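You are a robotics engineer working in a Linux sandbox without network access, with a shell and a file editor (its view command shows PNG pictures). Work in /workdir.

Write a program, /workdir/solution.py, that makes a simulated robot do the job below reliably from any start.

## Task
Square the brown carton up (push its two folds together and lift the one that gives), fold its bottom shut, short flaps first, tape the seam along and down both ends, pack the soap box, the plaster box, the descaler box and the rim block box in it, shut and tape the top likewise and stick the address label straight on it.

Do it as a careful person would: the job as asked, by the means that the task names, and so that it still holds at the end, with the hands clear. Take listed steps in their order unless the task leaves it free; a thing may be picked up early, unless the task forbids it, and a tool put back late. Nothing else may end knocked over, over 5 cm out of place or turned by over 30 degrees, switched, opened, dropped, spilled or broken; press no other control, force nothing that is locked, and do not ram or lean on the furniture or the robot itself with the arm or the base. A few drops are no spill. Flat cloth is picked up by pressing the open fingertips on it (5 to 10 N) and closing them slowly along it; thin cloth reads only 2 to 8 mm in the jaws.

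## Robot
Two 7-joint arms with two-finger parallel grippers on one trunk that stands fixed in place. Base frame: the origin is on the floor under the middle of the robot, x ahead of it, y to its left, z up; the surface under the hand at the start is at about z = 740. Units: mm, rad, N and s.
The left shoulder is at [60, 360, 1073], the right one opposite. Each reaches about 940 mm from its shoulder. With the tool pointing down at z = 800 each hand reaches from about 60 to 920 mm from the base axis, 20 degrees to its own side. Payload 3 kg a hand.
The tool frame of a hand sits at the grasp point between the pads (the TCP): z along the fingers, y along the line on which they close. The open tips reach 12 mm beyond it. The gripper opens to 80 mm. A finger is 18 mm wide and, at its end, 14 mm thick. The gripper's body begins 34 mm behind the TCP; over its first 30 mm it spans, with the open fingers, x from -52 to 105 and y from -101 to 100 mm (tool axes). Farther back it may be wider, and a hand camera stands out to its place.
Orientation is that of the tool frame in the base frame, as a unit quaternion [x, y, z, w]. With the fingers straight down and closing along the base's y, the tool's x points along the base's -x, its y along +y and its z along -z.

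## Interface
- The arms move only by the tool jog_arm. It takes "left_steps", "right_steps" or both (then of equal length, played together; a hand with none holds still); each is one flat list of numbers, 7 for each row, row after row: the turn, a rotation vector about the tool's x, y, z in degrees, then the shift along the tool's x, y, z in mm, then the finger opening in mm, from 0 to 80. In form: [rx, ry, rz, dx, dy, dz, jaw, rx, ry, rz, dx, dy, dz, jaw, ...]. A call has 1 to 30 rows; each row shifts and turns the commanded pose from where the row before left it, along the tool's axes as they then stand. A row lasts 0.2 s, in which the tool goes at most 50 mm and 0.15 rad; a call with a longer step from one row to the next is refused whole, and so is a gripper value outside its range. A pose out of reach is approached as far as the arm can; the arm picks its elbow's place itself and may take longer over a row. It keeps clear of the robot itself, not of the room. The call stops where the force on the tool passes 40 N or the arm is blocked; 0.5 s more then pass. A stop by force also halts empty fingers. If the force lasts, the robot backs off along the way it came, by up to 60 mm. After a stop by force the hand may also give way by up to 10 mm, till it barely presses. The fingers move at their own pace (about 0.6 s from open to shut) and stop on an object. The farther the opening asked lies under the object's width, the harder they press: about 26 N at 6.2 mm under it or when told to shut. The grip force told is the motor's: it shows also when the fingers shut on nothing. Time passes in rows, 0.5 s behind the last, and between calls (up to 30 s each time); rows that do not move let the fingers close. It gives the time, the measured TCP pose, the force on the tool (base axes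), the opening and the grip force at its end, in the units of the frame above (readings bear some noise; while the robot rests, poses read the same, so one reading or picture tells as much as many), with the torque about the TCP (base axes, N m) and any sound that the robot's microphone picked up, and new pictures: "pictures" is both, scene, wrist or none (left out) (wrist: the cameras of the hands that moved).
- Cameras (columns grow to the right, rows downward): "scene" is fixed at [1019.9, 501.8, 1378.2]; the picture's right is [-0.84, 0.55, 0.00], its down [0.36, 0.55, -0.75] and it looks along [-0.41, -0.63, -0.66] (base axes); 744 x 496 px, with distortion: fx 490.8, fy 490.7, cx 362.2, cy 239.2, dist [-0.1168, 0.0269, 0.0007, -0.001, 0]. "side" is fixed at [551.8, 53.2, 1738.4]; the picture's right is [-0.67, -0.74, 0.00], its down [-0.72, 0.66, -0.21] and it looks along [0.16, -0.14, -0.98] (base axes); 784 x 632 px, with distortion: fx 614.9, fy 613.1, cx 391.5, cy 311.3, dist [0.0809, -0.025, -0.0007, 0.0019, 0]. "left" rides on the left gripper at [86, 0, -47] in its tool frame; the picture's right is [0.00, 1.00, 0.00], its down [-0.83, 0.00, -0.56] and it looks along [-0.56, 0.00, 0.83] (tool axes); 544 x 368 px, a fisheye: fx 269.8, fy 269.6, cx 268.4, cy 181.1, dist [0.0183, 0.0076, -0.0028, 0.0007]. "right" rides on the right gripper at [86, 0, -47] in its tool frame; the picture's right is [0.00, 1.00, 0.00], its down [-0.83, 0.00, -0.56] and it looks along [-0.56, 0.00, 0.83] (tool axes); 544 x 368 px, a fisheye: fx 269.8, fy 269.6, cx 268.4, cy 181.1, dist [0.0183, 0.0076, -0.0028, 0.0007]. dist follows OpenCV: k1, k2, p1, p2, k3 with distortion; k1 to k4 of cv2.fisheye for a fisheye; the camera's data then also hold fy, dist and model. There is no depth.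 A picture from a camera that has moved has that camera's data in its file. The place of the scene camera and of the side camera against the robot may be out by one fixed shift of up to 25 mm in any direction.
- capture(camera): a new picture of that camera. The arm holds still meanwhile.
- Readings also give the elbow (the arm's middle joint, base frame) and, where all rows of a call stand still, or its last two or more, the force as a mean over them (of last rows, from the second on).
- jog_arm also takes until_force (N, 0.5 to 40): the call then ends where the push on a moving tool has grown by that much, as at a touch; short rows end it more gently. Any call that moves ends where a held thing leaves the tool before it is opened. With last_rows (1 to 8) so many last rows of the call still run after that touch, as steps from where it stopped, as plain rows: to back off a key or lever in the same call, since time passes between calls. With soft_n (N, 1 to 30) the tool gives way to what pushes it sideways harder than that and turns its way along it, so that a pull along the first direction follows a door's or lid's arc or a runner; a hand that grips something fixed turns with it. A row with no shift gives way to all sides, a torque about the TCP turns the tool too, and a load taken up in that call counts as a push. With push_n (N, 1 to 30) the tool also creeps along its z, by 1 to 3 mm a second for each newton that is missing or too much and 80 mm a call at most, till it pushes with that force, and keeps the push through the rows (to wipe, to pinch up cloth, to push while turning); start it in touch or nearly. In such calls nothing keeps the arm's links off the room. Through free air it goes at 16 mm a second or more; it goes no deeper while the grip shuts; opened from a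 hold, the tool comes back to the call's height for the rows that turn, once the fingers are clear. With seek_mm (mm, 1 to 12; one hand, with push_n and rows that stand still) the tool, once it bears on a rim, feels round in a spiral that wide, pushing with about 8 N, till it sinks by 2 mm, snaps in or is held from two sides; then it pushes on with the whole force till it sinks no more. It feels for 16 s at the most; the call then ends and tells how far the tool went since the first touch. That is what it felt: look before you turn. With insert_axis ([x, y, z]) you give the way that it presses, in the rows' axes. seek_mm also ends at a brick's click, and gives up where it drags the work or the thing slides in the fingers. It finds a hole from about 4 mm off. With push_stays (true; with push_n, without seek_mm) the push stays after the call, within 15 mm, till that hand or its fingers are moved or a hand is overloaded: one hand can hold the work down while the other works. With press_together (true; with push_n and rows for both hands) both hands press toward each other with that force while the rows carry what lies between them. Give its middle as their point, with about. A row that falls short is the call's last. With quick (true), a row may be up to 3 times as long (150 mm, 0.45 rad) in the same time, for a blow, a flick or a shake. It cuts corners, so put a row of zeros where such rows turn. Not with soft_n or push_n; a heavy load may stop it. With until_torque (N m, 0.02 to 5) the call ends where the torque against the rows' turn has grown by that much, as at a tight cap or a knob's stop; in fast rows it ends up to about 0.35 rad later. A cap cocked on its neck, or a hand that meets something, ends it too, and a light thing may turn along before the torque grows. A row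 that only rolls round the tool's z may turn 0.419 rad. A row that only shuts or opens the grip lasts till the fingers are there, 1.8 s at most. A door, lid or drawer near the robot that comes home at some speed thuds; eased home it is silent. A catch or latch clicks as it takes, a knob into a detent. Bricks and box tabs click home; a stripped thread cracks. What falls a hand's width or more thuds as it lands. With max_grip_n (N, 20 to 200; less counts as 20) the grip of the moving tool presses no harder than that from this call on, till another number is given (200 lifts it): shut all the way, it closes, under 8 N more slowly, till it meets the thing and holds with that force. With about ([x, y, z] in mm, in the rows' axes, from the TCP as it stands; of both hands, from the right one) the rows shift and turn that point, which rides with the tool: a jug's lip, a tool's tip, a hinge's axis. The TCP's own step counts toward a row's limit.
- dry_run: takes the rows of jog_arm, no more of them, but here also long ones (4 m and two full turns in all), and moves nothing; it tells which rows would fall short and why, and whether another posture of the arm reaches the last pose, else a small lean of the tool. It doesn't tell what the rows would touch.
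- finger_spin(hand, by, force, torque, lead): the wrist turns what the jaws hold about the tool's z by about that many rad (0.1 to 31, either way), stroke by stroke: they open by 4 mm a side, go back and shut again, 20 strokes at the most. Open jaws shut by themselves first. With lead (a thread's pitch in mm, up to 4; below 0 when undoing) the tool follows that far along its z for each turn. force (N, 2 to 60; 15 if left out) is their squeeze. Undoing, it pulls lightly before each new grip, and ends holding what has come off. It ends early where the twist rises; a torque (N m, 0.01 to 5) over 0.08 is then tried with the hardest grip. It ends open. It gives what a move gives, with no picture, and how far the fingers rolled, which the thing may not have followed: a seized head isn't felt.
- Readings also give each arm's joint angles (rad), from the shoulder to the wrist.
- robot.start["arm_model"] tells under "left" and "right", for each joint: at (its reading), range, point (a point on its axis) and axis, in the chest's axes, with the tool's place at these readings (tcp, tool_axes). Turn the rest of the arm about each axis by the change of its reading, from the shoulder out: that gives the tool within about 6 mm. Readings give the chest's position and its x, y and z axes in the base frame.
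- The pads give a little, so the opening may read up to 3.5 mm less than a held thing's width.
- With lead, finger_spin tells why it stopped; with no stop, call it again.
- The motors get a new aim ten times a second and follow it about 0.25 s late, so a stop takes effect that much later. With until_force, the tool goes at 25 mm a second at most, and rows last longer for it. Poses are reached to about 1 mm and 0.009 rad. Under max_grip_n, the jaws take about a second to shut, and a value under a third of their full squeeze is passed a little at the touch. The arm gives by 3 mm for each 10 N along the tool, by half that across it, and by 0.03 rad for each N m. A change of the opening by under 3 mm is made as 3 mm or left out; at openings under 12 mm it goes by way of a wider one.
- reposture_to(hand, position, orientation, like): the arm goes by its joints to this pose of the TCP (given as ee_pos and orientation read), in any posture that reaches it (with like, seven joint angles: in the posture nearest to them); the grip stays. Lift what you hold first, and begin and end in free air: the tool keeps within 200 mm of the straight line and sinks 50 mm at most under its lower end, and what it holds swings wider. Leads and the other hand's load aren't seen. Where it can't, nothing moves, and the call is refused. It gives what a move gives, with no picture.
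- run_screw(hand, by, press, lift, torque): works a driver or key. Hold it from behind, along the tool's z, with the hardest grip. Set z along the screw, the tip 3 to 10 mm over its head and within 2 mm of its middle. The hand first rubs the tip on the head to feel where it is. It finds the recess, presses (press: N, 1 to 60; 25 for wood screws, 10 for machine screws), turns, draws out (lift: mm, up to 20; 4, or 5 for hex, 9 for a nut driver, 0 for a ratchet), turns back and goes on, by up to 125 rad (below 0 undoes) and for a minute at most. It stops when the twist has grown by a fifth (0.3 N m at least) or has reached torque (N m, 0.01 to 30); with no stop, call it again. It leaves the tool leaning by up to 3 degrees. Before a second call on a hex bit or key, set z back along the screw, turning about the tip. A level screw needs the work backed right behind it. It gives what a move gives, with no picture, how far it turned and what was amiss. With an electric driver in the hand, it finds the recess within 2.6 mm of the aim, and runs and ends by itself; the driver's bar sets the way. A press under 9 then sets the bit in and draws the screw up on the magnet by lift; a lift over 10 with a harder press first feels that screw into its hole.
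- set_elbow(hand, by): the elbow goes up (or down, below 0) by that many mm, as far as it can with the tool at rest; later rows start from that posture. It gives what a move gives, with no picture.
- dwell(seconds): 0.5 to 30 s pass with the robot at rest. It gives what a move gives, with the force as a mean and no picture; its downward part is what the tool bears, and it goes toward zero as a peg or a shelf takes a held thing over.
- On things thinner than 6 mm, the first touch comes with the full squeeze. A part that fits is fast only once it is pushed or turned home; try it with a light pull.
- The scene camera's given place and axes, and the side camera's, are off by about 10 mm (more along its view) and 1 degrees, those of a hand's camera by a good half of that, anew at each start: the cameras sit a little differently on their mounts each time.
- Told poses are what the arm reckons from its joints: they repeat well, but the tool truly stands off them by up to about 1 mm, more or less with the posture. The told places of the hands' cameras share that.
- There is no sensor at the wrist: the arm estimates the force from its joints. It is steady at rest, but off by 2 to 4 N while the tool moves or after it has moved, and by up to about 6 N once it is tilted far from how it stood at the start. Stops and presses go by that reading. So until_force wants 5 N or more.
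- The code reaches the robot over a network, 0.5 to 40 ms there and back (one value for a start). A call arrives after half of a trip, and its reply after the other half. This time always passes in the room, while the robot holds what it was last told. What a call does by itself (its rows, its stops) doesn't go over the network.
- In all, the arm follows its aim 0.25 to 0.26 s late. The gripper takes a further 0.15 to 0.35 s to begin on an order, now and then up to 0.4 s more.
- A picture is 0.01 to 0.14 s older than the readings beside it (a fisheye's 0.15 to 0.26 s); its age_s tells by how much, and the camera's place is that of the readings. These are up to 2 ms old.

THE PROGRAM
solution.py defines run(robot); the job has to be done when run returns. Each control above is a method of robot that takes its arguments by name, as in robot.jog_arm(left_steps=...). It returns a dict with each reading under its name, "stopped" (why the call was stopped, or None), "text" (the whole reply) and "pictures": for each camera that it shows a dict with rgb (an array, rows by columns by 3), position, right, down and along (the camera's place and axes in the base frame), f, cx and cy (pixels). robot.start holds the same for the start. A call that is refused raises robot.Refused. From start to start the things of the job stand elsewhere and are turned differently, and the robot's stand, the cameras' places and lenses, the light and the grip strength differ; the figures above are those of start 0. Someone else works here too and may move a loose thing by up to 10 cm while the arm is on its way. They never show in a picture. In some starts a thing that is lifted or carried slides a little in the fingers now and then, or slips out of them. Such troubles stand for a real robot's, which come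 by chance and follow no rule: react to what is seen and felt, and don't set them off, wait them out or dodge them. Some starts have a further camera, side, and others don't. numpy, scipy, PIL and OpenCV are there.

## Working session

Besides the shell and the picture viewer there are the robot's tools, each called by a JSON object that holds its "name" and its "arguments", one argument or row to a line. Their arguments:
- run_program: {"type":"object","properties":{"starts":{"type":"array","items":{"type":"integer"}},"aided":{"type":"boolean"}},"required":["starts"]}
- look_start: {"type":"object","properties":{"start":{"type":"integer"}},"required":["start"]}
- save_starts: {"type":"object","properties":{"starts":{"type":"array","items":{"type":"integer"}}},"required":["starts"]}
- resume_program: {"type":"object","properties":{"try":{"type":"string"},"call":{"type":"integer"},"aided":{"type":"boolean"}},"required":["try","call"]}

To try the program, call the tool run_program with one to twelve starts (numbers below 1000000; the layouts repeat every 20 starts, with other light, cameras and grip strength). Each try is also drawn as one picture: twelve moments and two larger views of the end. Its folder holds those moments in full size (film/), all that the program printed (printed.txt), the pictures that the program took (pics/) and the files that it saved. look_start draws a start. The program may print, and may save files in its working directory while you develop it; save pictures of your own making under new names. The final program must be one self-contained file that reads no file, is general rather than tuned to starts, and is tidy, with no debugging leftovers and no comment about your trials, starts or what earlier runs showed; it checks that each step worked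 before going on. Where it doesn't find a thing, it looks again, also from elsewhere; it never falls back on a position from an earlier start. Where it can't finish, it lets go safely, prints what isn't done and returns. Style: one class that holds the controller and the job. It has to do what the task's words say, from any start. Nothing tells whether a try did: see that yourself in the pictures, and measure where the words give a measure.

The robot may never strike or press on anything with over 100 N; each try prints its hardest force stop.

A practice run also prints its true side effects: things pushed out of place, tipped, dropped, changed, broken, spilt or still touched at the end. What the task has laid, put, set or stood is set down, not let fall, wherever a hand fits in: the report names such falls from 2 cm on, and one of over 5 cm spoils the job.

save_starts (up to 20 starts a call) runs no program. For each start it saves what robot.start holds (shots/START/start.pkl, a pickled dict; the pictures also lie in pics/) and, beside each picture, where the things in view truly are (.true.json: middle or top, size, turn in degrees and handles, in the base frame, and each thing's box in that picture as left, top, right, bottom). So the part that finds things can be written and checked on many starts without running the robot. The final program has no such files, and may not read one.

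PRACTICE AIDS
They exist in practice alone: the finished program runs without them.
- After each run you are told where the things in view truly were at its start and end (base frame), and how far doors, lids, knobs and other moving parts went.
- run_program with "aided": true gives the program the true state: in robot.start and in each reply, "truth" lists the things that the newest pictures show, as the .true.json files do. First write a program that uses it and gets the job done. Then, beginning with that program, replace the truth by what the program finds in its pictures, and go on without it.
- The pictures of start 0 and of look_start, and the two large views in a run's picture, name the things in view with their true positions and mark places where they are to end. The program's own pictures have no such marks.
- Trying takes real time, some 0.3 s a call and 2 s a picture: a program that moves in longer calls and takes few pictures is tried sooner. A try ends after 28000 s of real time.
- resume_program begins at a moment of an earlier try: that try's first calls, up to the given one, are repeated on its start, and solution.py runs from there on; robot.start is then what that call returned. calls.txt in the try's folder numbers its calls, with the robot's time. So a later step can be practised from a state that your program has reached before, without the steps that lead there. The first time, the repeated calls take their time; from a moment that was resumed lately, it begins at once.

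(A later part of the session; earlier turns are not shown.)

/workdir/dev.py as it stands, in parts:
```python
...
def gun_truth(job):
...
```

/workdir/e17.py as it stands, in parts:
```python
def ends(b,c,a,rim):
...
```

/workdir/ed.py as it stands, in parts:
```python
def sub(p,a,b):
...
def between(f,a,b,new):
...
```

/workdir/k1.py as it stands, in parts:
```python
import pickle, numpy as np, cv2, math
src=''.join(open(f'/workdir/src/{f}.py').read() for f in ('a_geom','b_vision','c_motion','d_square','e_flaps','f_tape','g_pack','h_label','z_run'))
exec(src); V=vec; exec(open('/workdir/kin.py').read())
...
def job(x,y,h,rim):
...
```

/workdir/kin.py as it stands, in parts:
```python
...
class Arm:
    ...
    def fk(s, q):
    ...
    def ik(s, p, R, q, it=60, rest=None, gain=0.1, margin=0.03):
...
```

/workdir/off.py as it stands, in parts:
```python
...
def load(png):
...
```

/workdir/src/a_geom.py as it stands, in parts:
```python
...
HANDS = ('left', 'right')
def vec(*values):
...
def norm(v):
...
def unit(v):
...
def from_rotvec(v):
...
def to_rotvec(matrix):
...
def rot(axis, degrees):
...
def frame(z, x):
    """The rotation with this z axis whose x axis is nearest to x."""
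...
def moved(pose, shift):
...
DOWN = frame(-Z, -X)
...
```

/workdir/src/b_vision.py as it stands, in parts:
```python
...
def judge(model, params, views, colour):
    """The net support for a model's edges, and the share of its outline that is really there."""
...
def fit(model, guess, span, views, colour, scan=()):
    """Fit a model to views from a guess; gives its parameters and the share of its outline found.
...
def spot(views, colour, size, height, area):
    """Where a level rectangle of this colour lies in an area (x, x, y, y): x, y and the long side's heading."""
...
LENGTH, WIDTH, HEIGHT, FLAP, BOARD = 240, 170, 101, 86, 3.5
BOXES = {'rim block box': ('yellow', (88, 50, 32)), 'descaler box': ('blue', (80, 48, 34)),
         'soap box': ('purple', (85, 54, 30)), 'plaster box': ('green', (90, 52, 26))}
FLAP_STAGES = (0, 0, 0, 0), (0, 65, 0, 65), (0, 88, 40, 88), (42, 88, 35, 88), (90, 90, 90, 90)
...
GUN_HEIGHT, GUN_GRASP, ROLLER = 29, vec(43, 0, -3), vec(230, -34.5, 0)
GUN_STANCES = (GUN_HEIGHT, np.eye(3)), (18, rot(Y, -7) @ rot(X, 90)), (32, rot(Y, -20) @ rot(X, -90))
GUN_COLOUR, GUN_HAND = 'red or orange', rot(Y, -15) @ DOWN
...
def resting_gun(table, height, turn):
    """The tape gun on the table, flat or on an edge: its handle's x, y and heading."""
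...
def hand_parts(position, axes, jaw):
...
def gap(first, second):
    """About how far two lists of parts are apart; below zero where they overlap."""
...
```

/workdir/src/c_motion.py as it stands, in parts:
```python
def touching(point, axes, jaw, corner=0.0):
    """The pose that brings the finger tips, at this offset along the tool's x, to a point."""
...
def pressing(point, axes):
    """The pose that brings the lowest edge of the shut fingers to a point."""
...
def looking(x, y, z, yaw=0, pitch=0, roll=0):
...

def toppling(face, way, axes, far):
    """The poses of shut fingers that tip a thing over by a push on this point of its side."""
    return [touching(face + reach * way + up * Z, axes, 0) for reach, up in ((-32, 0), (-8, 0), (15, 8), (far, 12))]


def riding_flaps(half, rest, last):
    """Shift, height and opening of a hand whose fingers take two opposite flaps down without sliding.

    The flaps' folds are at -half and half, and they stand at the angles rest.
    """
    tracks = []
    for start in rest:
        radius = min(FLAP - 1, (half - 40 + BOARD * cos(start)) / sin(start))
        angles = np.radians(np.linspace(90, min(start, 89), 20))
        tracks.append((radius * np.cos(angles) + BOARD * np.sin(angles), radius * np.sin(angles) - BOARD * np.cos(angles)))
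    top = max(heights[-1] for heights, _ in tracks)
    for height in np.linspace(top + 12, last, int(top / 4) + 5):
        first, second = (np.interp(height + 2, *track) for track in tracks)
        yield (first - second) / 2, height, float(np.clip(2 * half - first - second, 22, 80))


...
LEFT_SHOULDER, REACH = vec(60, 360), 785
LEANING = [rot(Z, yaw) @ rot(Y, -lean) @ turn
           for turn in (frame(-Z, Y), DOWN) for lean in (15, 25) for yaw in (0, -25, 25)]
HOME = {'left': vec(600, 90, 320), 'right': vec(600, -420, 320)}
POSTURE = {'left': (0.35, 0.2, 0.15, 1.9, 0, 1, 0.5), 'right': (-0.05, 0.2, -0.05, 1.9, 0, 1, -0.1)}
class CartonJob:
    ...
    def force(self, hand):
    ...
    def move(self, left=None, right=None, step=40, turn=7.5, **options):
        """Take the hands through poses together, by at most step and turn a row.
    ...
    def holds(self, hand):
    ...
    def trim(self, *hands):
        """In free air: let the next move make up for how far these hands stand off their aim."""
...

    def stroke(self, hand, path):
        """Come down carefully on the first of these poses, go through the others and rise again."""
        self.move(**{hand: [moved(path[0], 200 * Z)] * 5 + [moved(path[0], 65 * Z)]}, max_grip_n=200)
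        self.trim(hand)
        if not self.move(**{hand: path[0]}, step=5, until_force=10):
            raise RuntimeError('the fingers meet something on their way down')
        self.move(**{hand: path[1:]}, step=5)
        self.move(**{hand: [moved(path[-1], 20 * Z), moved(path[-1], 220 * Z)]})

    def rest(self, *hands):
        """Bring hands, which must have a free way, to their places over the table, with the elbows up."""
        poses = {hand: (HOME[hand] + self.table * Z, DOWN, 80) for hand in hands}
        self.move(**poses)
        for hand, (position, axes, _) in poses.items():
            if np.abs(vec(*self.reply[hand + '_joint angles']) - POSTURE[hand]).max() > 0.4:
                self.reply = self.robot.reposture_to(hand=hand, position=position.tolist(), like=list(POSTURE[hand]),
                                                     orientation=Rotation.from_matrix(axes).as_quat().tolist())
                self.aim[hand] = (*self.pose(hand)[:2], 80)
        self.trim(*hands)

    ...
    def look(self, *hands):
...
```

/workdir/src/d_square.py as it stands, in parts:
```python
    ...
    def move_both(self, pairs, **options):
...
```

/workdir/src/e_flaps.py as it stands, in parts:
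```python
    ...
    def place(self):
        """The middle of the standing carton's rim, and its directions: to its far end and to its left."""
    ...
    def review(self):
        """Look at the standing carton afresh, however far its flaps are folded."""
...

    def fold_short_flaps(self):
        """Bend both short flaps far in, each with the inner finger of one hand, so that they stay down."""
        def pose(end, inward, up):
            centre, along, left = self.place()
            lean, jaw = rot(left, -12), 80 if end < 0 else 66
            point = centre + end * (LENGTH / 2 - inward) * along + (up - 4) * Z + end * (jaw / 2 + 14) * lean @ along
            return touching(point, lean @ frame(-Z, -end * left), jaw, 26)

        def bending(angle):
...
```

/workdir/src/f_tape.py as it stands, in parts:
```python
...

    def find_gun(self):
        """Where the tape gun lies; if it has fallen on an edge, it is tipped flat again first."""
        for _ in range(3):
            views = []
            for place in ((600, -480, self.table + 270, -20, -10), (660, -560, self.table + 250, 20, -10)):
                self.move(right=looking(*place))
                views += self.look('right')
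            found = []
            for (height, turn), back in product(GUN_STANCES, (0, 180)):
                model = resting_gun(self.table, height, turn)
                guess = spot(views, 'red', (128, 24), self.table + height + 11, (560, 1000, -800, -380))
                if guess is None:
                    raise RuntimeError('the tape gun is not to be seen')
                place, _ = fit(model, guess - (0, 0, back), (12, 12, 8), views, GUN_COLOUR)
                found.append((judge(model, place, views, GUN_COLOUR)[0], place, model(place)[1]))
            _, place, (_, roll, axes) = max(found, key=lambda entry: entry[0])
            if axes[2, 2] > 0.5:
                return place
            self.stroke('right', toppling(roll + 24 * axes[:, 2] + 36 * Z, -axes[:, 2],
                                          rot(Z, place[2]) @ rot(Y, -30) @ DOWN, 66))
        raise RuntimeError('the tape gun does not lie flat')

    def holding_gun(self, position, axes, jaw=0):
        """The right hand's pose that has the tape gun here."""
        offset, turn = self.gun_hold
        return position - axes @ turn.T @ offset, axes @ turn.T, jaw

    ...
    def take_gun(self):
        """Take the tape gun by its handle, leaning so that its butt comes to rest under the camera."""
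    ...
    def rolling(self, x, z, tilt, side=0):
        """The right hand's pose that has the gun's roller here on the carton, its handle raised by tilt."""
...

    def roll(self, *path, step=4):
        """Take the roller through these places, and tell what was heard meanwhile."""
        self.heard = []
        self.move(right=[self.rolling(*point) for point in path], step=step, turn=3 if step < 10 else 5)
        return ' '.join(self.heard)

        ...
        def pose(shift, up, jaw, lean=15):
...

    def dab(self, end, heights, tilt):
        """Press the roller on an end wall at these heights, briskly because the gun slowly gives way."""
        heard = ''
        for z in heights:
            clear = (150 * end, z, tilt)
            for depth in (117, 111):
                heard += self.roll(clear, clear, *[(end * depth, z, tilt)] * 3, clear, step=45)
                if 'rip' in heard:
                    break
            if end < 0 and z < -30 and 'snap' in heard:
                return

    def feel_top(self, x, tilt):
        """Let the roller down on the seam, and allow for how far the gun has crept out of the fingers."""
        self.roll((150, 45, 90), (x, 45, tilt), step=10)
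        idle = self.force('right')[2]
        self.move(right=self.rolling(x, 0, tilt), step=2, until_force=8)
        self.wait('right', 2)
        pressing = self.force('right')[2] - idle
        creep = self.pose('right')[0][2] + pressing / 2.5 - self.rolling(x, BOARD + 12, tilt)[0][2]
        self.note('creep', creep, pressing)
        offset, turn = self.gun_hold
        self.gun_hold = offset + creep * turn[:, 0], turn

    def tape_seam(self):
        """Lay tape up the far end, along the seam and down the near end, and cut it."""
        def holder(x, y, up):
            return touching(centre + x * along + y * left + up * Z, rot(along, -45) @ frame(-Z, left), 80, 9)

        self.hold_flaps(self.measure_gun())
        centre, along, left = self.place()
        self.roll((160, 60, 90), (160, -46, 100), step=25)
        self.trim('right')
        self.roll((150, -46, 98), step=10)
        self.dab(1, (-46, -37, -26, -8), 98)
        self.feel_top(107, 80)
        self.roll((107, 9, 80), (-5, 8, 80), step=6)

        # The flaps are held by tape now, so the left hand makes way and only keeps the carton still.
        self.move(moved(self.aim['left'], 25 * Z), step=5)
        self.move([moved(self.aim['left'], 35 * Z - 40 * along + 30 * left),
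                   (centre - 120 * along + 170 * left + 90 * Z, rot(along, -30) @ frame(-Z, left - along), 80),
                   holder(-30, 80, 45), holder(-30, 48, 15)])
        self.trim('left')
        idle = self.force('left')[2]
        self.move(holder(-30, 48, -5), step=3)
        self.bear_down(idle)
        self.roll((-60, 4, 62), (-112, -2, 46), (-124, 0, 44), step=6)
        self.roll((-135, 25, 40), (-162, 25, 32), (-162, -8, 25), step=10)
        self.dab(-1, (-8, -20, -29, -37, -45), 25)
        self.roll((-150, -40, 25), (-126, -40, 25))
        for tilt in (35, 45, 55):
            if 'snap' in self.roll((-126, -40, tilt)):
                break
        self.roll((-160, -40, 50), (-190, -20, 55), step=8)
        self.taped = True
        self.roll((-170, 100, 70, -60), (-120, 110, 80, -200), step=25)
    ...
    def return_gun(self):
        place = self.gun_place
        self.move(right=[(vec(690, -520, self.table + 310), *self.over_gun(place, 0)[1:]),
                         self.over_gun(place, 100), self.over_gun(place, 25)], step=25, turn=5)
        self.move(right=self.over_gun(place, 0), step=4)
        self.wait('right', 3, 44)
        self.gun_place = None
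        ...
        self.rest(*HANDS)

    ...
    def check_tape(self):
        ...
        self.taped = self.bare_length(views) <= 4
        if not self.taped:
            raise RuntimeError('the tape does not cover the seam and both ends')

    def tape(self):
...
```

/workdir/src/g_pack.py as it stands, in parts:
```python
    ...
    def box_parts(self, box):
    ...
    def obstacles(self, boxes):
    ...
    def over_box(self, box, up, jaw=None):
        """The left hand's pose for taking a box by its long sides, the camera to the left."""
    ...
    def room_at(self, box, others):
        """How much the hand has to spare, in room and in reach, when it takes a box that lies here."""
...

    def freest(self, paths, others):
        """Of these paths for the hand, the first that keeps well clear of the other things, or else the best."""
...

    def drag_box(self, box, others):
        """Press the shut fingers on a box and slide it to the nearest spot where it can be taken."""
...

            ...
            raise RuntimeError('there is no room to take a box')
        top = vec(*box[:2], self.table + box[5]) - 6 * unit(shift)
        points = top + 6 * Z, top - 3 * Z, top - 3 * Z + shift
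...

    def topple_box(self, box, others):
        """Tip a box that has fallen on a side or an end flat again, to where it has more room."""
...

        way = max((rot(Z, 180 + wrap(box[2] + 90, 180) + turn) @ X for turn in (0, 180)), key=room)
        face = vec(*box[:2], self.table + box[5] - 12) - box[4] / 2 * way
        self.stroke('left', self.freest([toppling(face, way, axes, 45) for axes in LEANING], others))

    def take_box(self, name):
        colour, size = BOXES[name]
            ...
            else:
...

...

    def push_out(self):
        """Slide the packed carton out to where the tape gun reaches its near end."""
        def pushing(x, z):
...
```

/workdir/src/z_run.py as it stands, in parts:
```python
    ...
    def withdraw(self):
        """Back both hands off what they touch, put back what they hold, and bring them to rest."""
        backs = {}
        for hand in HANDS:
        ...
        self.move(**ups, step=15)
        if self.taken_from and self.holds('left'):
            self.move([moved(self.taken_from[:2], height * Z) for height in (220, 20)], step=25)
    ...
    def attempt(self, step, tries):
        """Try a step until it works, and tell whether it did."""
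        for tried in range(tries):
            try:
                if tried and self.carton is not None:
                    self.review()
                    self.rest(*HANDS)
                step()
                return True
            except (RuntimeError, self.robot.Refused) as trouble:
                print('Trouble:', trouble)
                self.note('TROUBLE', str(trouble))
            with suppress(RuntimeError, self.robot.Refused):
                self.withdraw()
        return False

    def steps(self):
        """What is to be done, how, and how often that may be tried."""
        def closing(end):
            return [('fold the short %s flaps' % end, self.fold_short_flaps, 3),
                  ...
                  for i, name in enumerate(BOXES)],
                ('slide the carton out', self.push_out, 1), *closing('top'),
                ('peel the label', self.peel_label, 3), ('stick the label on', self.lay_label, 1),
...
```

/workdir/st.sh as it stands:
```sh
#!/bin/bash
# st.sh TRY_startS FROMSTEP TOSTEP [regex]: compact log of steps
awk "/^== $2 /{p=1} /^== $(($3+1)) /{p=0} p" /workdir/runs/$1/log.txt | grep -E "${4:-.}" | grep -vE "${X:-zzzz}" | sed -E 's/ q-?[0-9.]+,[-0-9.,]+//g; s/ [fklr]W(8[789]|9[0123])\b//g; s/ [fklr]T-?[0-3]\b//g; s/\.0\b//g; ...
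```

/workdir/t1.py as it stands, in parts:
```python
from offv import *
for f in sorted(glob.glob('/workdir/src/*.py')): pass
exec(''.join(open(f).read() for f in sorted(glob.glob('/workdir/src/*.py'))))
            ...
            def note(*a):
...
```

```bash
cd /workdir; W=170 ./st.sh 082_start3 8 8 'FIT' | head -8; cat > t.py <<'EOF'
from k1 import *
st=pickle.load(open('runs/082_start3/states.pkl','rb'))[8][2]
j=job(0,0,0,0); vars(j).update(st); print(j.carton,j.label,j.packed)
soap=vec(785,3,112,85,54,30); pl=vec(767,138,77,90,52,26)
others=j.obstacles([pl]); print(j.room_at(soap,others))
for d in ((0,0),(-30,10),(-60,30),(-85,57),(-100,80)):
    b=soap+np.r_[d,0,0,0,0]; print(d,j.room_at(b,others),gap(j.box_parts(b),others),[round(gap(hand_parts(*j.over_box(b,0)),[o])) for o in others])
EOF
python3 t.py
```

```text
  FIT74 find_level purple 785.7,1.2,110.7 q0.78 soap box=785,3,755/-68 
  FIT75 find_level green 767.9,138.9,77.4 q0.76 plaster box=767,138,753/-103 
  FIT76 find_level white 893.6,100.6,2 q0.86 address label=895,99,815/-88 
  FIT82 locate 639.1,-127.7,-21.1,93,-0.2,-0.7,-0.5,0.1 q0.84 fB90 kB90 lB90 h-20 c=639,-130.5
  FIT83 find_level purple 785.7,1.2,110.9 q0.80 soap box=785,3,755/-68 
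  FIT84 find_level green 768,138.7,77.5 q0.77 plaster box=767,138,753/-103 
  FIT85 find_level white 893.6,100.3,1.9 q0.88 address label=895,99,815/-88 
  FIT91 locate 639.6,-127.9,-21.3,92.6,-0.3,-0.5,-0.9,0.5 q0.85 fB90 kB90 lB90 h-20 c=639,-130.5
[ 641.19 -127.39  -20.58   91.97   -5.     -0.3     6.62   -2.85] [893.59 100.21   1.91] {'rim block box': 7.0, 'descaler box': 3.5}
-23.12994004677239
(0, 0) -23.12994004677239 25.48912536450677 [-19, 117, 121, 63, 32, 38, 35, -2, -2, 30, 113, 114, 51, 24]
(-30, 10) -13.436474913004588 21.19505172857854 [-13, 119, 122, 62, 40, 40, 44, -1, -2, 32, 82, 82, 51, 24]
(-60, 30) 2.025470778934598 13.104794791314049 [7, 125, 128, 65, 63, 62, 55, 2, 3, 38, 50, 51, 51, 21]
(-85, 57) 6.674558906216037 13.958917814762685 [26, 135, 138, 75, 86, 88, 63, 17, 16, 48, 40, 41, 50, 7]
(-100, 80) -3.4764540749591433 16.541049945918665 [37, 146, 150, 86, 104, 106, 82, 26, 28, 57, 37, 40, 54, -3]
```

```bash
cd /workdir; cat >> k1.py <<'EOF'
def track(h,q,poses,step=25,turn=8):
    A=ARM[h]; q=np.array(q,float); Q=[]; worst=0; c,S=A.fk(q)[:2]
    for w in poses:
        p,R=w[:2]; rv=to_rotvec(S.T@R); n=max(1,int(np.ceil(max(norm(p-c)/step,np.degrees(norm(rv))/turn))))
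        for k in range(1,n+1):
            q,e=A.ik(c+(p-c)*k/n,S@from_rotvec(rv*k/n),q,15); worst=max(worst,e)
        c,S=p,R; Q.append(q)
    return np.array(Q),worst
def home(h): return ARM[h].ik(HOME[h]+740*Z,DOWN,POSTURE[h],100)[0]
EOF
cat > t.py <<'EOF'
from k1 import *
for lean,back in ((52,40),(52,60),(45,60)):
  print(lean,back)
  for c in ((641,-128,-20,842),(675,-185,-18,842),(686,-183,-19,926.5),(710,-195,-15,926.5),(690,-200,-28,926.5),(720,-200,-28,926.5)):
    j=job(*c); centre,along,left=j.place(); s=''
    for h,side in zip(HANDS,(1,-1)):
        def P(d,up=0): return touching(centre-back*along+side*(88.5-d)*left+(up-28)*Z, rot(along,-side*lean)@frame(-Z,side*left),80,-9)
        Q,w=track(h,home(h),[P(-45,170),P(-35,20),P(4)]); s+=f' | {w:.1f} {Q[-1].round(1)} q4min {Q[:,3].min():.2f}'
    print(c,s)
EOF
python3 t.py
```

```text
52 40
(641, -128, -20, 842)  | 0.0 [ 0.   0.9  0.5  1.6  0.8  0.9 -2.1] q4min 1.61 | 0.0 [ 0.2  0.4 -0.1  2.3  1.7  0.8 -2.6] q4min 2.31
(675, -185, -18, 842)  | 0.0 [ 0.1  1.1  0.5  1.4  0.6  0.8 -2. ] q4min 1.38 | 0.0 [ 0.   0.5 -0.   2.2  1.5  0.9 -2.6] q4min 2.19
(686, -183, -19, 926.5)  | 0.0 [ 0.1  0.9  0.5  1.4  0.6  0.9 -1.9] q4min 1.32 | 0.0 [ 0.1  0.3 -0.1  2.2  1.4  0.9 -2.4] q4min 2.24
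(710, -195, -15, 926.5)  | 0.0 [ 0.1  1.   0.5  1.3  0.6  0.9 -1.8] q4min 1.29 | 0.0 [ 0.   0.4 -0.1  2.1  1.3  1.  -2.3] q4min 2.11
(690, -200, -28, 926.5)  | 0.0 [ 0.2  1.1  0.5  1.   0.5  1.2 -1.8] q4min 0.76 | 0.0 [ 0.2  0.3 -0.2  2.3  1.6  0.8 -2.4] q4min 2.31
(720, -200, -28, 926.5)  | 32.9 [ 0.2  1.5  0.9  0.4 -0.   1.4 -1.7] q4min 0.40 | 0.0 [ 0.1  0.3 -0.1  2.2  1.6  0.8 -2.3] q4min 2.22
52 60
(641, -128, -20, 842)  | 0.0 [ 0.   0.8  0.4  1.7  0.8  0.8 -2.2] q4min 1.69 | 0.0 [ 0.3  0.4 -0.1  2.4  1.8  0.8 -2.7] q4min 2.36
(675, -185, -18, 842)  | 0.0 [ 0.1  1.   0.5  1.5  0.7  0.8 -2. ] q4min 1.49 | 0.0 [ 0.1  0.5 -0.1  2.3  1.6  0.9 -2.6] q4min 2.25
(686, -183, -19, 926.5)  | 0.0 [ 0.1  0.9  0.5  1.5  0.7  0.9 -1.9] q4min 1.43 | 0.0 [ 0.2  0.3 -0.2  2.3  1.5  0.9 -2.4] q4min 2.30
(710, -195, -15, 926.5)  | 0.0 [ 0.1  0.9  0.5  1.4  0.7  0.9 -1.9] q4min 1.41 | 0.0 [ 0.   0.4 -0.1  2.2  1.3  1.  -2.4] q4min 2.18
(690, -200, -28, 926.5)  | 0.0 [ 0.1  1.   0.5  1.2  0.5  1.1 -1.9] q4min 1.01 | 0.0 [ 0.3  0.2 -0.2  2.4  1.6  0.8 -2.4] q4min 2.37
(720, -200, -28, 926.5)  | 0.7 [ 0.2  1.2  0.5  0.9  0.5  1.3 -1.8] q4min 0.46 | 0.0 [ 0.2  0.3 -0.2  2.3  1.6  0.8 -2.4] q4min 2.27
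45 60
(641, -128, -20, 842)  | 0.0 [ 0.1  0.8  0.4  1.7  0.7  0.8 -2.1] q4min 1.72 | 0.0 [ 0.3  0.4 -0.1  2.4  1.7  0.7 -2.6] q4min 2.35
(675, -185, -18, 842)  | 0.0 [ 0.1  1.   0.5  1.5  0.6  0.7 -1.9] q4min 1.51 | 0.0 [ 0.1  0.4 -0.   2.3  1.5  0.7 -2.5] q4min 2.26
(686, -183, -19, 926.5)  | 0.0 [ 0.1  0.8  0.5  1.5  0.6  0.9 -1.8] q4min 1.42 | 0.0 [ 0.2  0.2 -0.1  2.3  1.3  0.8 -2.3] q4min 2.30
(710, -195, -15, 926.5)  | 0.0 [ 0.1  0.9  0.5  1.4  0.6  0.8 -1.8] q4min 1.39 | 0.0 [ 0.1  0.3 -0.1  2.2  1.2  0.8 -2.3] q4min 2.17
(690, -200, -28, 926.5)  | 0.0 [ 0.2  1.   0.5  1.2  0.4  1.1 -1.8] q4min 1.00 | 0.0 [ 0.3  0.2 -0.2  2.4  1.5  0.7 -2.3] q4min 2.36
(720, -200, -28, 926.5)  | 1.7 [ 0.2  1.1  0.5  0.9  0.3  1.2 -1.8] q4min 0.46 | 0.0 [ 0.2  0.3 -0.1  2.3  1.4  0.7 -2.2] q4min 2.27
```

```bash
cd /workdir; cat ed.py
cat > t.py <<'EOF'
from ed import sub, between
# ---- geometry / motion
between('a_geom','def toppling(','def riding_flaps','''def tipping(way, height):
    """How the top of a thing this high moves, near its front edge, while it tips over this way."""
    top = height * Z - 7 * way
    return [rot(np.cross(Z, way), angle) @ top - top for angle in (12, 24, 36, 48)]


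''')
between('c_motion','    def stroke(','    def rest(','''    def stroke(self, hand, pose, shifts):
        """Press the shut fingers on a thing whose top is at this pose, and take that through these shifts."""
        self.move(**{hand: [moved(pose, 200 * Z)] * 5 + [moved(pose, 65 * Z)]}, max_grip_n=200)
        self.trim(hand)
        if not self.move(**{hand: moved(pose, 10 * Z)}, step=5, until_force=10):
            raise RuntimeError('the fingers meet something on their way down')
        self.move(**{hand: moved(pose, -8 * Z)}, step=2, until_force=6)
        touch = moved(self.aim[hand], -Z)
        self.move(**{hand: [touch] + [moved(touch, shift) for shift in shifts]}, step=5)
        self.move(**{hand: [moved(self.aim[hand], height * Z) for height in (20, 220)]})

''')
sub('c_motion',"LEANING = [","WORK_PLACE = vec(680, -183, -19)\nLEANING = [")
# ---- gun
between('f_tape','    def find_gun(','    def holding_gun','''    def find_gun(self):
        """Where the tape gun lies; if it has fallen on an edge, it is tipped flat again first."""
        views = []
        for place in ((600, -480, self.table + 270, -20, -10), (660, -560, self.table + 250, 20, -10)):
            self.move(right=looking(*place))
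            views += self.look('right')
        found = []
        for (height, turn), back in product(GUN_STANCES, (0, 180)):
            model = resting_gun(self.table, height, turn)
            guess = spot(views, 'red', (128, 24), self.table + height + 11, (560, 1000, -800, -380))
            if guess is None:
                raise RuntimeError('the tape gun is not to be seen')
            place, _ = fit(model, guess - (0, 0, back), (12, 12, 8), views, GUN_COLOUR)
            found.append((judge(model, place, views, GUN_COLOUR)[0], place, model(place)[1]))
        _, place, (_, roll, axes) = max(found, key=lambda entry: entry[0])
        if axes[2, 2] < 0.5:
            way, top = -axes[:, 2], roll + 53.5 * Z
            self.stroke('right', pressing(top + 17 * way, rot(Z, place[2]) @ rot(Y, -20) @ DOWN),
                        tipping(way, top[2] - self.table))
            raise RuntimeError('the tape gun did not lie flat')
        return place

''')
sub('f_tape','''    def roll(self, *path''','''    def roller(self):
        """Where the gun's roller is: along the carton, to its left and over its rim."""
        (position, axes, _), (offset, turn) = self.pose('right'), self.gun_hold
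        return (position + axes @ (offset + turn @ ROLLER) - self.place()[0]) @ rot(Z, self.carton[2])

    def roll(self, *path''')
between('f_tape','    def dab(','    def feel_top','''    def start_tape(self):
        """Dab the tape's end on the far wall, briskly because the gun slowly gives way in the fingers."""
        self.roll((160, 60, 90), (160, -46, 100), step=25)
        self.trim('right')
        self.roll((150, -46, 98), step=10)
        for z in (-46, -37, -26, -8):
            for depth in (117, 111):
                if 'rip' in self.roll(*[(x, z, 98) for x in (150, 150, depth, depth, depth, 150)], step=45):
                    break

    def end_tape(self):
        """Press the tape down the near wall, by feel so that the carton stays, and tilt the blade into it."""
        self.roll((-135, 25, 40), (-156, 25, 34), (-156, -8, 27), step=10)
        for z in (-8, -20, -29, -37, -45):
            heard = self.roll((-146, z, 27), step=10)
            self.move(right=self.rolling(-112, z, 27), step=2, until_force=8)
            wall = self.roller()[0]
            self.note('wall', wall, self.force('right'))
            if 'snap' in heard + self.roll((wall - 16, z, 27), step=10) and z < -30:
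                break
        self.roll((wall - 12, -40, 27), (wall + 2, -40, 27))
        for tilt in (35, 45, 55):
            if 'snap' in self.roll((wall + 2, -40, tilt)):
                break
        self.roll((-160, -40, 50), (-190, -20, 55), step=8)

''')
sub('f_tape','''        self.roll((160, 60, 90), (160, -46, 100), step=25)
        self.trim('right')
        self.roll((150, -46, 98), step=10)
        self.dab(1, (-46, -37, -26, -8), 98)
''','''        self.start_tape()
''')
between('f_tape',"        self.roll((-135, 25, 40), (-162, 25, 32)","        self.move(right=[(vec(690, -520, self.table + 310)",'''        self.end_tape()
        self.taped = True
        self.move(moved(self.aim['left'], 80 * Z))
        gun_truth(self)

    def return_gun(self):
        place, (x, side, _) = self.gun_place, self.roller()
        if side > -150:
            self.roll((1.05 * x, 95, 75, side - 30), (np.clip(x, -120, 100), 110, 80, -200), step=25)
''')
sub('f_tape','''        if not self.taped:
            self.take_gun()''','''        if not self.taped:
            self.straighten()
            self.take_gun()''')
# keep everything heard during a whole dab
sub('f_tape','''            heard = self.roll((-146, z, 27), step=10)
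''','''            self.roll((-146, z, 27), step=10)
''')
sub('f_tape',"if 'snap' in heard + self.roll((wall - 16, z, 27), step=10) and z < -30:","if 'snap' in ' '.join(self.heard) + self.roll((wall - 16, z, 27), step=10) and z < -30:")
# ---- straighten
sub('e_flaps','''    def fold_short_flaps(self):''','''    def straighten(self):
        """Slide the standing carton, between both hands, to where the tape gun reaches both of its ends."""
        def clamp(place, depth, up=0):
            along, left, _ = rot(Z, place[2]).T
            point = vec(*place[:2], self.rim - 28 + up) - 55 * along
            return [touching(point + side * (WIDTH / 2 + BOARD - depth) * left,
                             rot(along, -52 * side) @ frame(-Z, side * left), 80, -9) for side in (1, -1)]

        for _ in range(3):
            start = self.carton[:3].copy()
            if norm((start - WORK_PLACE) / (14, 14, 4)) < 1:
                return
            self.move_both([clamp(start, -50, 170), clamp(start, -35, 40)])
            self.trim(*HANDS)
            self.move(*clamp(start, -10), step=15)
            self.move(*clamp(start, 4), step=3)
            self.note('clamp', self.force('left'), self.force('right'))
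            self.move_both([clamp(start + part * (WORK_PLACE - start), 4) for part in (0.5, 1)], step=6, turn=1.5)
            self.move(*clamp(WORK_PLACE, -10), step=5)
            self.move_both([clamp(WORK_PLACE, -35, 40), clamp(WORK_PLACE, -50, 170)], step=25)
            self.carton[:3] = WORK_PLACE
            self.rest(*HANDS)
            self.review()
            self.rest(*HANDS)
        raise RuntimeError('the carton does not slide into place')

    def fold_short_flaps(self):''')
# ---- packing
between('g_pack','    def freest(','    def drag_box','''    def stroke_box(self, point, shifts, others):
        """Take a point of a box's top through these shifts, leaning so as to keep clear of the other things."""
        def room(pose):
            return min(12, *(gap(hand_parts(*moved(pose, shift)), others) for shift in [0, *shifts]))

        self.stroke('left', max((pressing(point, axes) for axes in LEANING), key=room), shifts)

''')
between('g_pack',"        top = vec(*box[:2], self.table + box[5]) - 6","    def topple_box",'''        self.stroke_box(vec(*box[:2], self.table + box[5]) - 6 * unit(shift), [shift], others)

''')
between('g_pack',"        face = vec(*box[:2]","    def take_box",'''        self.stroke_box(vec(*box[:2], self.table + box[5]) + (box[4] / 2 - 7) * way, tipping(way, box[5]), others)

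''')
s=open('src/g_pack.py').read(); s=s[:s.index('\n    def push_out')]; open('src/g_pack.py','w').write(s.rstrip('\n')+'\n')
sub('b_vision',"""'soap box': ('purple', (85, 54, 30)), 'plaster box': ('green', (90, 52, 26))}""","""'plaster box': ('green', (90, 52, 26)), 'soap box': ('purple', (85, 54, 30))}""")
# ---- run
sub('z_run',"('slide the carton out', self.push_out, 1)","('slide the carton out', self.slide_out, 3)")
open('src/g_pack.py','a').write('''
    def slide_out(self):
        self.rest(*HANDS)
        self.straighten()
''')
between('z_run','        backs = {}','        if self.taken_from and','''        backs, ups = {}, {}
        for hand in HANDS:
            position, axes, _ = self.pose(hand)
            self.aim[hand] = position, axes, self.aim[hand][2]
            if hand == 'left' or not self.holds(hand):
                backs[hand] = position - 20 * axes[:, 2]
                ups[hand] = (vec(*backs[hand][:2], max(backs[hand][2], self.table + 300, (self.rim or 0) + 120)),)
        for hand in backs:
            with suppress(RuntimeError):
                self.move(**{hand: [(backs[hand],), ups[hand]]}, step=15)
        self.move(**ups, step=15)
''')
between('z_run','        for tried in range(tries):','    def steps','''        for tried in range(tries):
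            try:
                if tried:
                    self.withdraw()
                if tried and self.carton is not None:
                    self.review()
                    self.rest(*HANDS)
                step()
                return True
            except (RuntimeError, self.robot.Refused) as trouble:
                print('Trouble:', trouble)
                self.note('TROUBLE', str(trouble))
        with suppress(RuntimeError, self.robot.Refused):
            self.withdraw()
        return False

''')
EOF
python3 t.py; sed -n '/def tape_seam/,/def bare_length/p' src/f_tape.py; ./build.sh from=082_start4:10 end=16 tries=2
```

```text
def sub(p,a,b):
    p='/workdir/src/'+[f for f in __import__('os').listdir('/workdir/src') if f.startswith(p)][0] if len(p)==1 else p
    s=open(p).read(); assert s.count(a)==1,(p,s.count(a),a); open(p,'w').write(s.replace(a,b))
def between(f,a,b,new):
    p='/workdir/src/'+[x for x in __import__('os').listdir('/workdir/src') if x.startswith(f)][0]
    s=open(p).read(); i=s.index(a); j=s.index(b,i) if b else len(s); open(p,'w').write(s[:i]+new+s[j:])
    def tape_seam(self):
        """Lay tape up the far end, along the seam and down the near end, and cut it."""
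        def holder(x, y, up):
            return touching(centre + x * along + y * left + up * Z, rot(along, -45) @ frame(-Z, left), 80, 9)

        self.hold_flaps(self.measure_gun())
        centre, along, left = self.place()
        self.roll((160, 60, 90), (160, -46, 100), step=25)
        self.trim('right')
        self.roll((150, -46, 98), step=10)
        self.dab(1, (-46, -37, -26, -8), 98)
        self.feel_top(107, 80)
        self.roll((107, 9, 80), (-5, 8, 80), step=6)

        # The flaps are held by tape now, so the left hand makes way and only keeps the carton still.
        self.move(moved(self.aim['left'], 25 * Z), step=5)
        self.move([moved(self.aim['left'], 35 * Z - 40 * along + 30 * left),
                   (centre - 120 * along + 170 * left + 90 * Z, rot(along, -30) @ frame(-Z, left - along), 80),
                   holder(-30, 80, 45), holder(-30, 48, 15)])
        self.trim('left')
        idle = self.force('left')[2]
        self.move(holder(-30, 48, -5), step=3)
        self.bear_down(idle)
        self.roll((-60, 4, 62), (-112, -2, 46), (-124, 0, 44), step=6)
        self.roll((-135, 25, 40), (-162, 25, 32), (-162, -8, 25), step=10)
        self.dab(-1, (-8, -20, -29, -37, -45), 25)
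        self.roll((-150, -40, 25), (-126, -40, 25))
        for tilt in (35, 45, 55):
            if 'snap' in self.roll((-126, -40, tilt)):
                break
        self.roll((-160, -40, 50), (-190, -20, 55), step=8)
        self.taped = True
        self.roll((-170, 100, 70, -60), (-120, 110, 80, -200), step=25)
        self.move(moved(self.aim['left'], 80 * Z))
        gun_truth(self)

    def return_gun(self):
        place = self.gun_place
        self.move(right=[(vec(690, -520, self.table + 310), *self.over_gun(place, 0)[1:]),
                         self.over_gun(place, 100), self.over_gun(place, 25)], step=25, turn=5)
        self.move(right=self.over_gun(place, 0), step=4)
        self.wait('right', 3, 44)
        self.gun_place = None
        self.move(right=self.over_gun(place, 150, 44), step=25)
        self.rest(*HANDS)

    def bare_length(self, views):
resume 082_start4 call 262Traceback (most recent call last):
  File "/workdir/t.py", line 3, in <module>
    between('a_geom','def toppling(','def riding_flaps','''def tipping(way, height):
    ~~~~~~~^^^^^^^^^^^^^^^^^^^^^^^^^^^^^^^^^^^^^^^^^^^^^^^^^^^^^^^^^^^^^^^^^^^^^^^^^
        """How the top of a thing this high moves, near its front edge, while it tips over this way."""
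        ^^^^^^^^^^^^^^^^^^^^^^^^^^^^^^^^^^^^^^^^^^^^^^^^^^^^^^^^^^^^^^^^^^^^^^^^^^^^^^^^^^^^^^^^^^^^^^^
    ...<3 lines>...
    
    
    ''')
    ^^^^
  File "/workdir/ed.py", line 6, in between
    s=open(p).read(); i=s.index(a); j=s.index(b,i) if b else len(s); open(p,'w').write(s[:i]+new+s[j:])
                        ~~~~~~~^^^
ValueError: substring not found
```

```bash
cd /workdir; cat > ed.py <<'EOF'
import glob
def _one(a):
    hits=[(p,s) for p in sorted(glob.glob('/workdir/src/*.py')) for s in [open(p).read()] for _ in range(s.count(a))]
    assert len(hits)==1,(len(hits),a); return hits[0]
def sub(*args):
    a,b=args[-2:]; p,s=_one(a); open(p,'w').write(s.replace(a,b))
def between(*args):
    a,b,new=args[-3:]; p,s=_one(a); i=s.index(a); j=s.index(b,i) if b else len(s); open(p,'w').write(s[:i]+new+s[j:])
EOF
rm -rf src.bak; cp -r src src.bak
python3 - <<'EOF'
s=open('/workdir/t.py').read()
# the old lines in tape_seam must go before start_tape repeats them
old='''sub('f_tape',\'\'\'        self.roll((160, 60, 90), (160, -46, 100), step=25)
        self.trim('right')
        self.roll((150, -46, 98), step=10)
        self.dab(1,'''
assert old in s
open('/workdir/t.py','w').write(s)
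EOF
python3 t.py; sed -n '/def start_tape/,/def bare_length/p' src/f_tape.py; ./build.sh from=082_start4:10 end=16 tries=2
```

```text
    def start_tape(self):
        """Dab the tape's end on the far wall, briskly because the gun slowly gives way in the fingers."""
        self.roll((160, 60, 90), (160, -46, 100), step=25)
        self.trim('right')
        self.roll((150, -46, 98), step=10)
        for z in (-46, -37, -26, -8):
            for depth in (117, 111):
                if 'rip' in self.roll(*[(x, z, 98) for x in (150, 150, depth, depth, depth, 150)], step=45):
                    break

    def end_tape(self):
        """Press the tape down the near wall, by feel so that the carton stays, and tilt the blade into it."""
        self.roll((-135, 25, 40), (-156, 25, 34), (-156, -8, 27), step=10)
        for z in (-8, -20, -29, -37, -45):
            self.roll((-146, z, 27), step=10)
            self.move(right=self.rolling(-112, z, 27), step=2, until_force=8)
            wall = self.roller()[0]
            self.note('wall', wall, self.force('right'))
            if 'snap' in ' '.join(self.heard) + self.roll((wall - 16, z, 27), step=10) and z < -30:
                break
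        self.roll((wall - 12, -40, 27), (wall + 2, -40, 27))
        for tilt in (35, 45, 55):
            if 'snap' in self.roll((wall + 2, -40, tilt)):
                break
        self.roll((-160, -40, 50), (-190, -20, 55), step=8)

    def feel_top(self, x, tilt):
        """Let the roller down on the seam, and allow for how far the gun has crept out of the fingers."""
        self.roll((150, 45, 90), (x, 45, tilt), step=10)
        idle = self.force('right')[2]
        self.move(right=self.rolling(x, 0, tilt), step=2, until_force=8)
        self.wait('right', 2)
        pressing = self.force('right')[2] - idle
        creep = self.pose('right')[0][2] + pressing / 2.5 - self.rolling(x, BOARD + 12, tilt)[0][2]
        self.note('creep', creep, pressing)
        offset, turn = self.gun_hold
        self.gun_hold = offset + creep * turn[:, 0], turn

    def tape_seam(self):
        """Lay tape up the far end, along the seam and down the near end, and cut it."""
        def holder(x, y, up):
            return touching(centre + x * along + y * left + up * Z, rot(along, -45) @ frame(-Z, left), 80, 9)

        self.hold_flaps(self.measure_gun())
        centre, along, left = self.place()
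        self.start_tape()
        self.feel_top(107, 80)
        self.roll((107, 9, 80), (-5, 8, 80), step=6)

        # The flaps are held by tape now, so the left hand makes way and only keeps the carton still.
        self.move(moved(self.aim['left'], 25 * Z), step=5)
        self.move([moved(self.aim['left'], 35 * Z - 40 * along + 30 * left),
                   (centre - 120 * along + 170 * left + 90 * Z, rot(along, -30) @ frame(-Z, left - along), 80),
                   holder(-30, 80, 45), holder(-30, 48, 15)])
        self.trim('left')
        idle = self.force('left')[2]
        self.move(holder(-30, 48, -5), step=3)
        self.bear_down(idle)
        self.roll((-60, 4, 62), (-112, -2, 46), (-124, 0, 44), step=6)
        self.end_tape()
        self.taped = True
        self.move(moved(self.aim['left'], 80 * Z))
        gun_truth(self)

    def return_gun(self):
        place, (x, side, _) = self.gun_place, self.roller()
        if side > -150:
            self.roll((1.05 * x, 95, 75, side - 30), (np.clip(x, -120, 100), 110, 80, -200), step=25)
        self.move(right=[(vec(690, -520, self.table + 310), *self.over_gun(place, 0)[1:]),
                         self.over_gun(place, 100), self.over_gun(place, 25)], step=25, turn=5)
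        self.move(right=self.over_gun(place, 0), step=4)
        self.wait('right', 3, 44)
        self.gun_place = None
        self.move(right=self.over_gun(place, 150, 44), step=25)
        self.rest(*HANDS)

    def bare_length(self, views):
resume 082_start4 call 262
```

{"name": "resume_program", "arguments": {
  "try": "082_start4",
  "call": 262,
  "aided": true
}}

```text
start 4: the program ran to its end; ended at 750 s after 82 calls; force stops 0; side effects: none; picture: runs/083_start4/film.png
truly, at the start (base frame, mm): brown carton middle [705.0, -167.0, 742.0], turned -78.0 degrees; soap box middle [725.0, 38.0, 755.0], turned -60.0 degrees; brown carton inside top [661.0, -176.0, 828.0], turned -78.0 degrees; plaster box middle [792.0, 183.0, 753.0], turned -109.0 degrees; descaler box middle [621.0, 26.0, 757.0], turned -116.0 degrees; rim block box middle [675.0, 163.0, 756.0], turned -75.0 degrees; address label middle [895.0, 44.0, 815.0], turned -108.0 degrees; brown carton front bottom flap middle [613.0, -186.0, 742.0], turned to 0.0 degrees (shut 90.0, open 0.0); brown carton left bottom flap middle [609.0, -151.0, 749.0], turned to 0.0 degrees (shut 90.0, open 0.0); brown carton back bottom flap middle [649.0, -353.0, 752.0], turned to 0.0 degrees (shut 90.0, open 0.0); brown carton right bottom flap middle [660.0, -386.0, 745.0], turned to -0.0 degrees (shut 90.0, open 0.0); brown carton left wall middle [697.0, -132.0, 749.0], turned to 2.0 degrees (shut 90.0, open 0.0); brown carton back wall middle [741.0, -333.0, 752.0], turned to 178.0 degrees (shut 90.0, open 0.0); brown carton right wall middle [748.0, -367.0, 745.0], turned to 2.0 degrees (shut 90.0, open 0.0); label feeder middle [920.0, 36.0, 777.0], turned -108.0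 degrees; brown carton left top flap middle [785.0, -113.0, 749.0], turned to 0.0 degrees (shut 90.0, open 0.0)
truly, at the end (base frame, mm): brown carton middle [658.0, -83.0, 792.0], turned -19.0 degrees; soap box middle [624.0, -193.0, 793.0], turned -109.0 degrees; brown carton inside top [629.0, -165.0, 748.0], turned -19.0 degrees; plaster box middle [624.0, -189.0, 821.0], turned -109.0 degrees; descaler box middle [623.0, -192.0, 761.0], turned -108.0 degrees; rim block box middle [701.0, -220.0, 763.0], turned -109.0 degrees; address label middle [895.0, 44.0, 815.0], turned -108.0 degrees; brown carton back top flap middle [607.0, -248.0, 886.0], turned to 1.0 degrees (shut 90.0, open 0.0); brown carton front top flap middle [658.0, -82.0, 886.0], turned to -1.4 degrees (shut 90.0, open 0.0); brown carton left top flap middle [517.0, -126.0, 882.0], turned to 0.0 degrees (shut 90.0, open 0.0); brown carton right top flap middle [747.0, -206.0, 882.0], turned to 1.2 degrees (shut 90.0, open 0.0); brown carton back wall middle [607.0, -249.0, 792.0], turned to 92.3 degrees (shut 90.0, open 0.0); brown carton left wall middle [517.0, -126.0, 792.0], turned to 87.7 degrees (shut 90.0, open 0.0); brown carton right wall middle [747.0, -206.0, 792.0], turned to 87.7 degrees (shut 90.0, open 0.0); brown carton back bottom flap middle [621.0, -208.0, 742.0], turned to 90.1 degrees (shut 90.0, open 0.0); brown carton front bottom flap middle [644.0, -124.0, 742.0], turned to 90.1 degrees (shut 90.0, open 0.0)
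truly, parts that move: brown carton front bottom flap turns from 90 (shut) to 0 (open) degrees: 0 at the start, -0.6 to 90.3 on the way, 90.1 at the end; brown carton left bottom flap turns from 90 (shut) to 0 (open) degrees: 0 at the start, 0 to 130.4 on the way, 89.8 at the end; brown carton back bottom flap turns from 90 (shut) to 0 (open) degrees: 0 at the start, -1.4 to 90.3 on the way, 90.1 at the end; brown carton right bottom flap turns from 90 (shut) to 0 (open) degrees: -0 at the start, -0 to 138.2 on the way, 89.8 at the end; brown carton left wall turns from 90 (shut) to 0 (open) degrees: 2 at the start, 2 to 126 on the way, 87.7 at the end; brown carton back wall turns from 90 (shut) to 0 (open) degrees: 178 at the start, 54 to 178 on the way, 92.3 at the end; brown carton right wall turns from 90 (shut) to 0 (open) degrees: 2 at the start, 2 to 126 on the way, 87.7 at the end; brown carton left top flap turns from 90 (shut) to 0 (open) degrees: 0 at the start, 0 to 0 on the way, 0 at the end
Trouble: the carton does not slide into place
Trouble: the carton does not slide into place
```

```bash
cd /workdir; W=150 ./st.sh 083_start4 10 10 | sed -E 's/ [fklr][BT](8[789]|9[0-3])//g' | head -34
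```

```text
== 10 slide the carton out
263 rest |l 600,90,1061 F0,-0,0 w80 |r 600,-420,1060 F-1,1,-1 w80 h-19 c=645,-131
264 straighten |l 639,20,855 F2,-2,-0 w80 |r 547,-241,855 F1,0,-2 w80 h-19 c=645,-131
265 straighten |l 630,-4,814 F0,-3,-1 w80 |r 554,-218,814 F1,-1,-2 w80 h-19 c=645,-131
266 straighten |l 628,-14,814 F2,3,-0 w80 |r 559,-208,814 F-2,-8,-3 w80 h-20 c=646,-129
  NOTE clamp 2.2,2.9,-0.5 -1.9,-8.5,-2.9
267 straighten |l 663,-67,813 F3,5,-1 w80 |r 595,-262,815 F-2,-5,-4 w80 h-19 c=632.5,-165
268 straighten |l 665,-57,813 F1,-3,-0 w80 |r 590,-272,814 F-0,2,-4 w80 h-19 c=632.5,-165
269 straighten |l 679,-19,983 F2,-1,-1 w80 |r 578,-310,984 F2,-1,-4 w80 h-19 c=632.5,-165
270 rest |l 600,91,1060 F0,-1,-1 w80 |r 600,-420,1060 F0,-0,-2 w80 h-19 c=632.5,-165
271 review |l 560,-0,1041 F1,-2,-0 w80 |r 560,-329,1042 F0,-3,-2 w80 h-19 c=632.5,-165
272 review |l 560,-0,1041 F1,-1,-0 w80 |r 560,-330,1042 F0,-3,-1 w80 h-19 c=632.5,-165
  FIT6 locate 631.8,-164.7,-19,92.7,2.5,0.5,-1.3,0.4 q0.88 h-19 c=632.5,-165
273 rest |l 600,89,1060 F1,-2,1 w80 |r 600,-420,1060 F0,0,-1 w80 h-19 c=632.5,-165
274 straighten |l 625,-15,854 F1,-2,-0 w80 |r 535,-277,854 F0,1,-2 w80 h-19 c=632.5,-165
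275 straighten |l 616,-39,814 F1,-3,-1 w80 |r 543,-254,814 F0,-1,-2 w80 h-19 c=632.5,-165
276 straighten |l 614,-49,814 F3,2,-1 w80 |r 547,-245,813 F-1,-6,-2 w80 h-19 c=633,-165
  NOTE clamp 3,2.1,-1.4 -1.3,-6.3,-2.3
277 straighten |l 663,-67,814 F1,3,-2 w80 |r 596,-262,814 F-3,-4,-2 w80 h-19 c=633,-165
278 straighten |l 666,-57,814 F0,-3,-0 w80 |r 592,-273,814 F-2,1,-2 w80 h-19 c=633,-165
279 straighten |l 678,-20,983 F1,-2,-0 w80 |r 579,-311,984 F0,-1,-2 w80 h-19 c=633,-165
280 rest |l 602,90,1060 F0,0,-1 w80 |r 601,-421,1060 F-1,1,-1 w80 h-19 c=633,-165
281 review |l 559,-1,1042 F-1,-0,-0 w80 |r 560,-329,1042 F1,-0,-1 w80 h-19 c=633,-165
282 review |l 559,-0,1042 F-0,-1,-0 w80 |r 560,-329,1042 F1,0,-1 w80 h-19 c=633,-165
  FIT12 locate 631.5,-164.1,-19.2,92.8,2.5,-0.2,-1.3,0.6 q0.88 h-19 c=633,-165
283 rest |l 600,90,1060 F0,0,-1 w80 |r 600,-419,1060 F0,-1,-1 w80 h-19 c=633,-165
284 straighten |l 624,-16,854 F-0,-3,-0 w80 |r 534,-276,855 F1,0,-2 w80 h-19 c=633,-165
285 straighten |l 616,-39,814 F2,-3,-0 w80 |r 542,-253,814 F0,-1,-2 w80 h-19 c=633,-165
286 straighten |l 614,-48,814 F4,3,-1 w80 |r 545,-243,813 F-3,-9,-2 w80 h-19 c=633.5,-164
  NOTE clamp 4.1,3.4,-1.2 -2.6,-8.6,-2.2
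287 straighten |l 663,-66,814 F3,4,-2 w80 |r 594,-262,814 F-2,-5,-4 w80 h-19 c=632.5,-165
288 straighten |l 665,-58,813 F1,-3,-2 w80 |r 590,-272,814 F1,1,-2 w80 h-19 c=632,-165.5
289 straighten |l 678,-20,983 F1,-3,-1 w80 |r 577,-310,985 F1,0,-5 w80 h-19 c=632,-165.5
290 rest |l 600,90,1059 F-0,-2,-1 w80 |r 600,-420,1060 F0,0,-1 w80 h-19 c=632,-165.5
```

```bash
cd /workdir; grep -h 'NOTE clamp' runs/082_start*/log.txt | tr '\n' ' '; W=130 ./st.sh 082_start4 10 10 | sed -E 's/ [fklr][BT](8[789]|9[0-3])//g'; W=130 ./st.sh 082_start4 5 5 | sed -E 's/ [fklr][BT](8[789]|9[0-3])//g' | head -9
```

```text
  NOTE clamp 17.8   NOTE clamp 23.4   NOTE clamp 16.0   NOTE clamp 21.7   NOTE clamp 21.7   NOTE clamp 19.7   NOTE clamp 22.2   NOTE clamp 27.6 == 10 slide the carton out
263 rest |r 600,-420,1060 F-0,-1,-1 w80 h-19 c=645,-131
264 push_out |l 487,-84,790 F0,1,0 w80 h-19 c=645,-131
265 push_out |l 555,-109,790 F-0,2,-0 w80 h-22 c=688,-149
266 push_out |l 490,-85,970 F3,3,0 w80 h-22 c=688,-149
267 rest |l 600,91,1062 F1,-1,0 w80 h-22 c=688,-149
268 rest |l 600,90,1060 F1,-1,-1 w80 h-22 c=688,-149
== done; resume step 11 at call 268
== 5 turn the carton over
154 quarter_turn |l 700,-44,902 F1,-1,-1 w50 |r 600,-288,903 F1,0,-4 w50 h158 c=694.5,-185.5
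155 quarter_turn |l 693,-61,882 F2,-2,-0 w50 |r 607,-272,883 F2,-1,-4 w50 h158 c=694.5,-185.5
156 quarter_turn |l 690,-73,883 F4,7,0 w50 |r 612,-260,883 F-2,-8,-3 w50 h159 c=696,-185.5
  NOTE clamp 16
157 quarter_turn |l 647,-63,924 F0,6,-0 w50 |r 646,-266,929 F1,-9,-5 w50 h65 c=639,-166.5
158 quarter_turn |l 647,-63,908 F0,6,1 w50 |r 646,-265,913 F2,-10,-3 w50 h-77 c=639.5,-164
159 quarter_turn |l 646,-38,908 F2,-2,0 w50 |r 645,-290,913 F1,2,-4 w50 h-90 c=638.5,-164
160 quarter_turn |l 612,-50,889 F2,0,-0 w50 |r 614,-279,889 F2,1,-3 w50 h-90 c=638.5,-164
```

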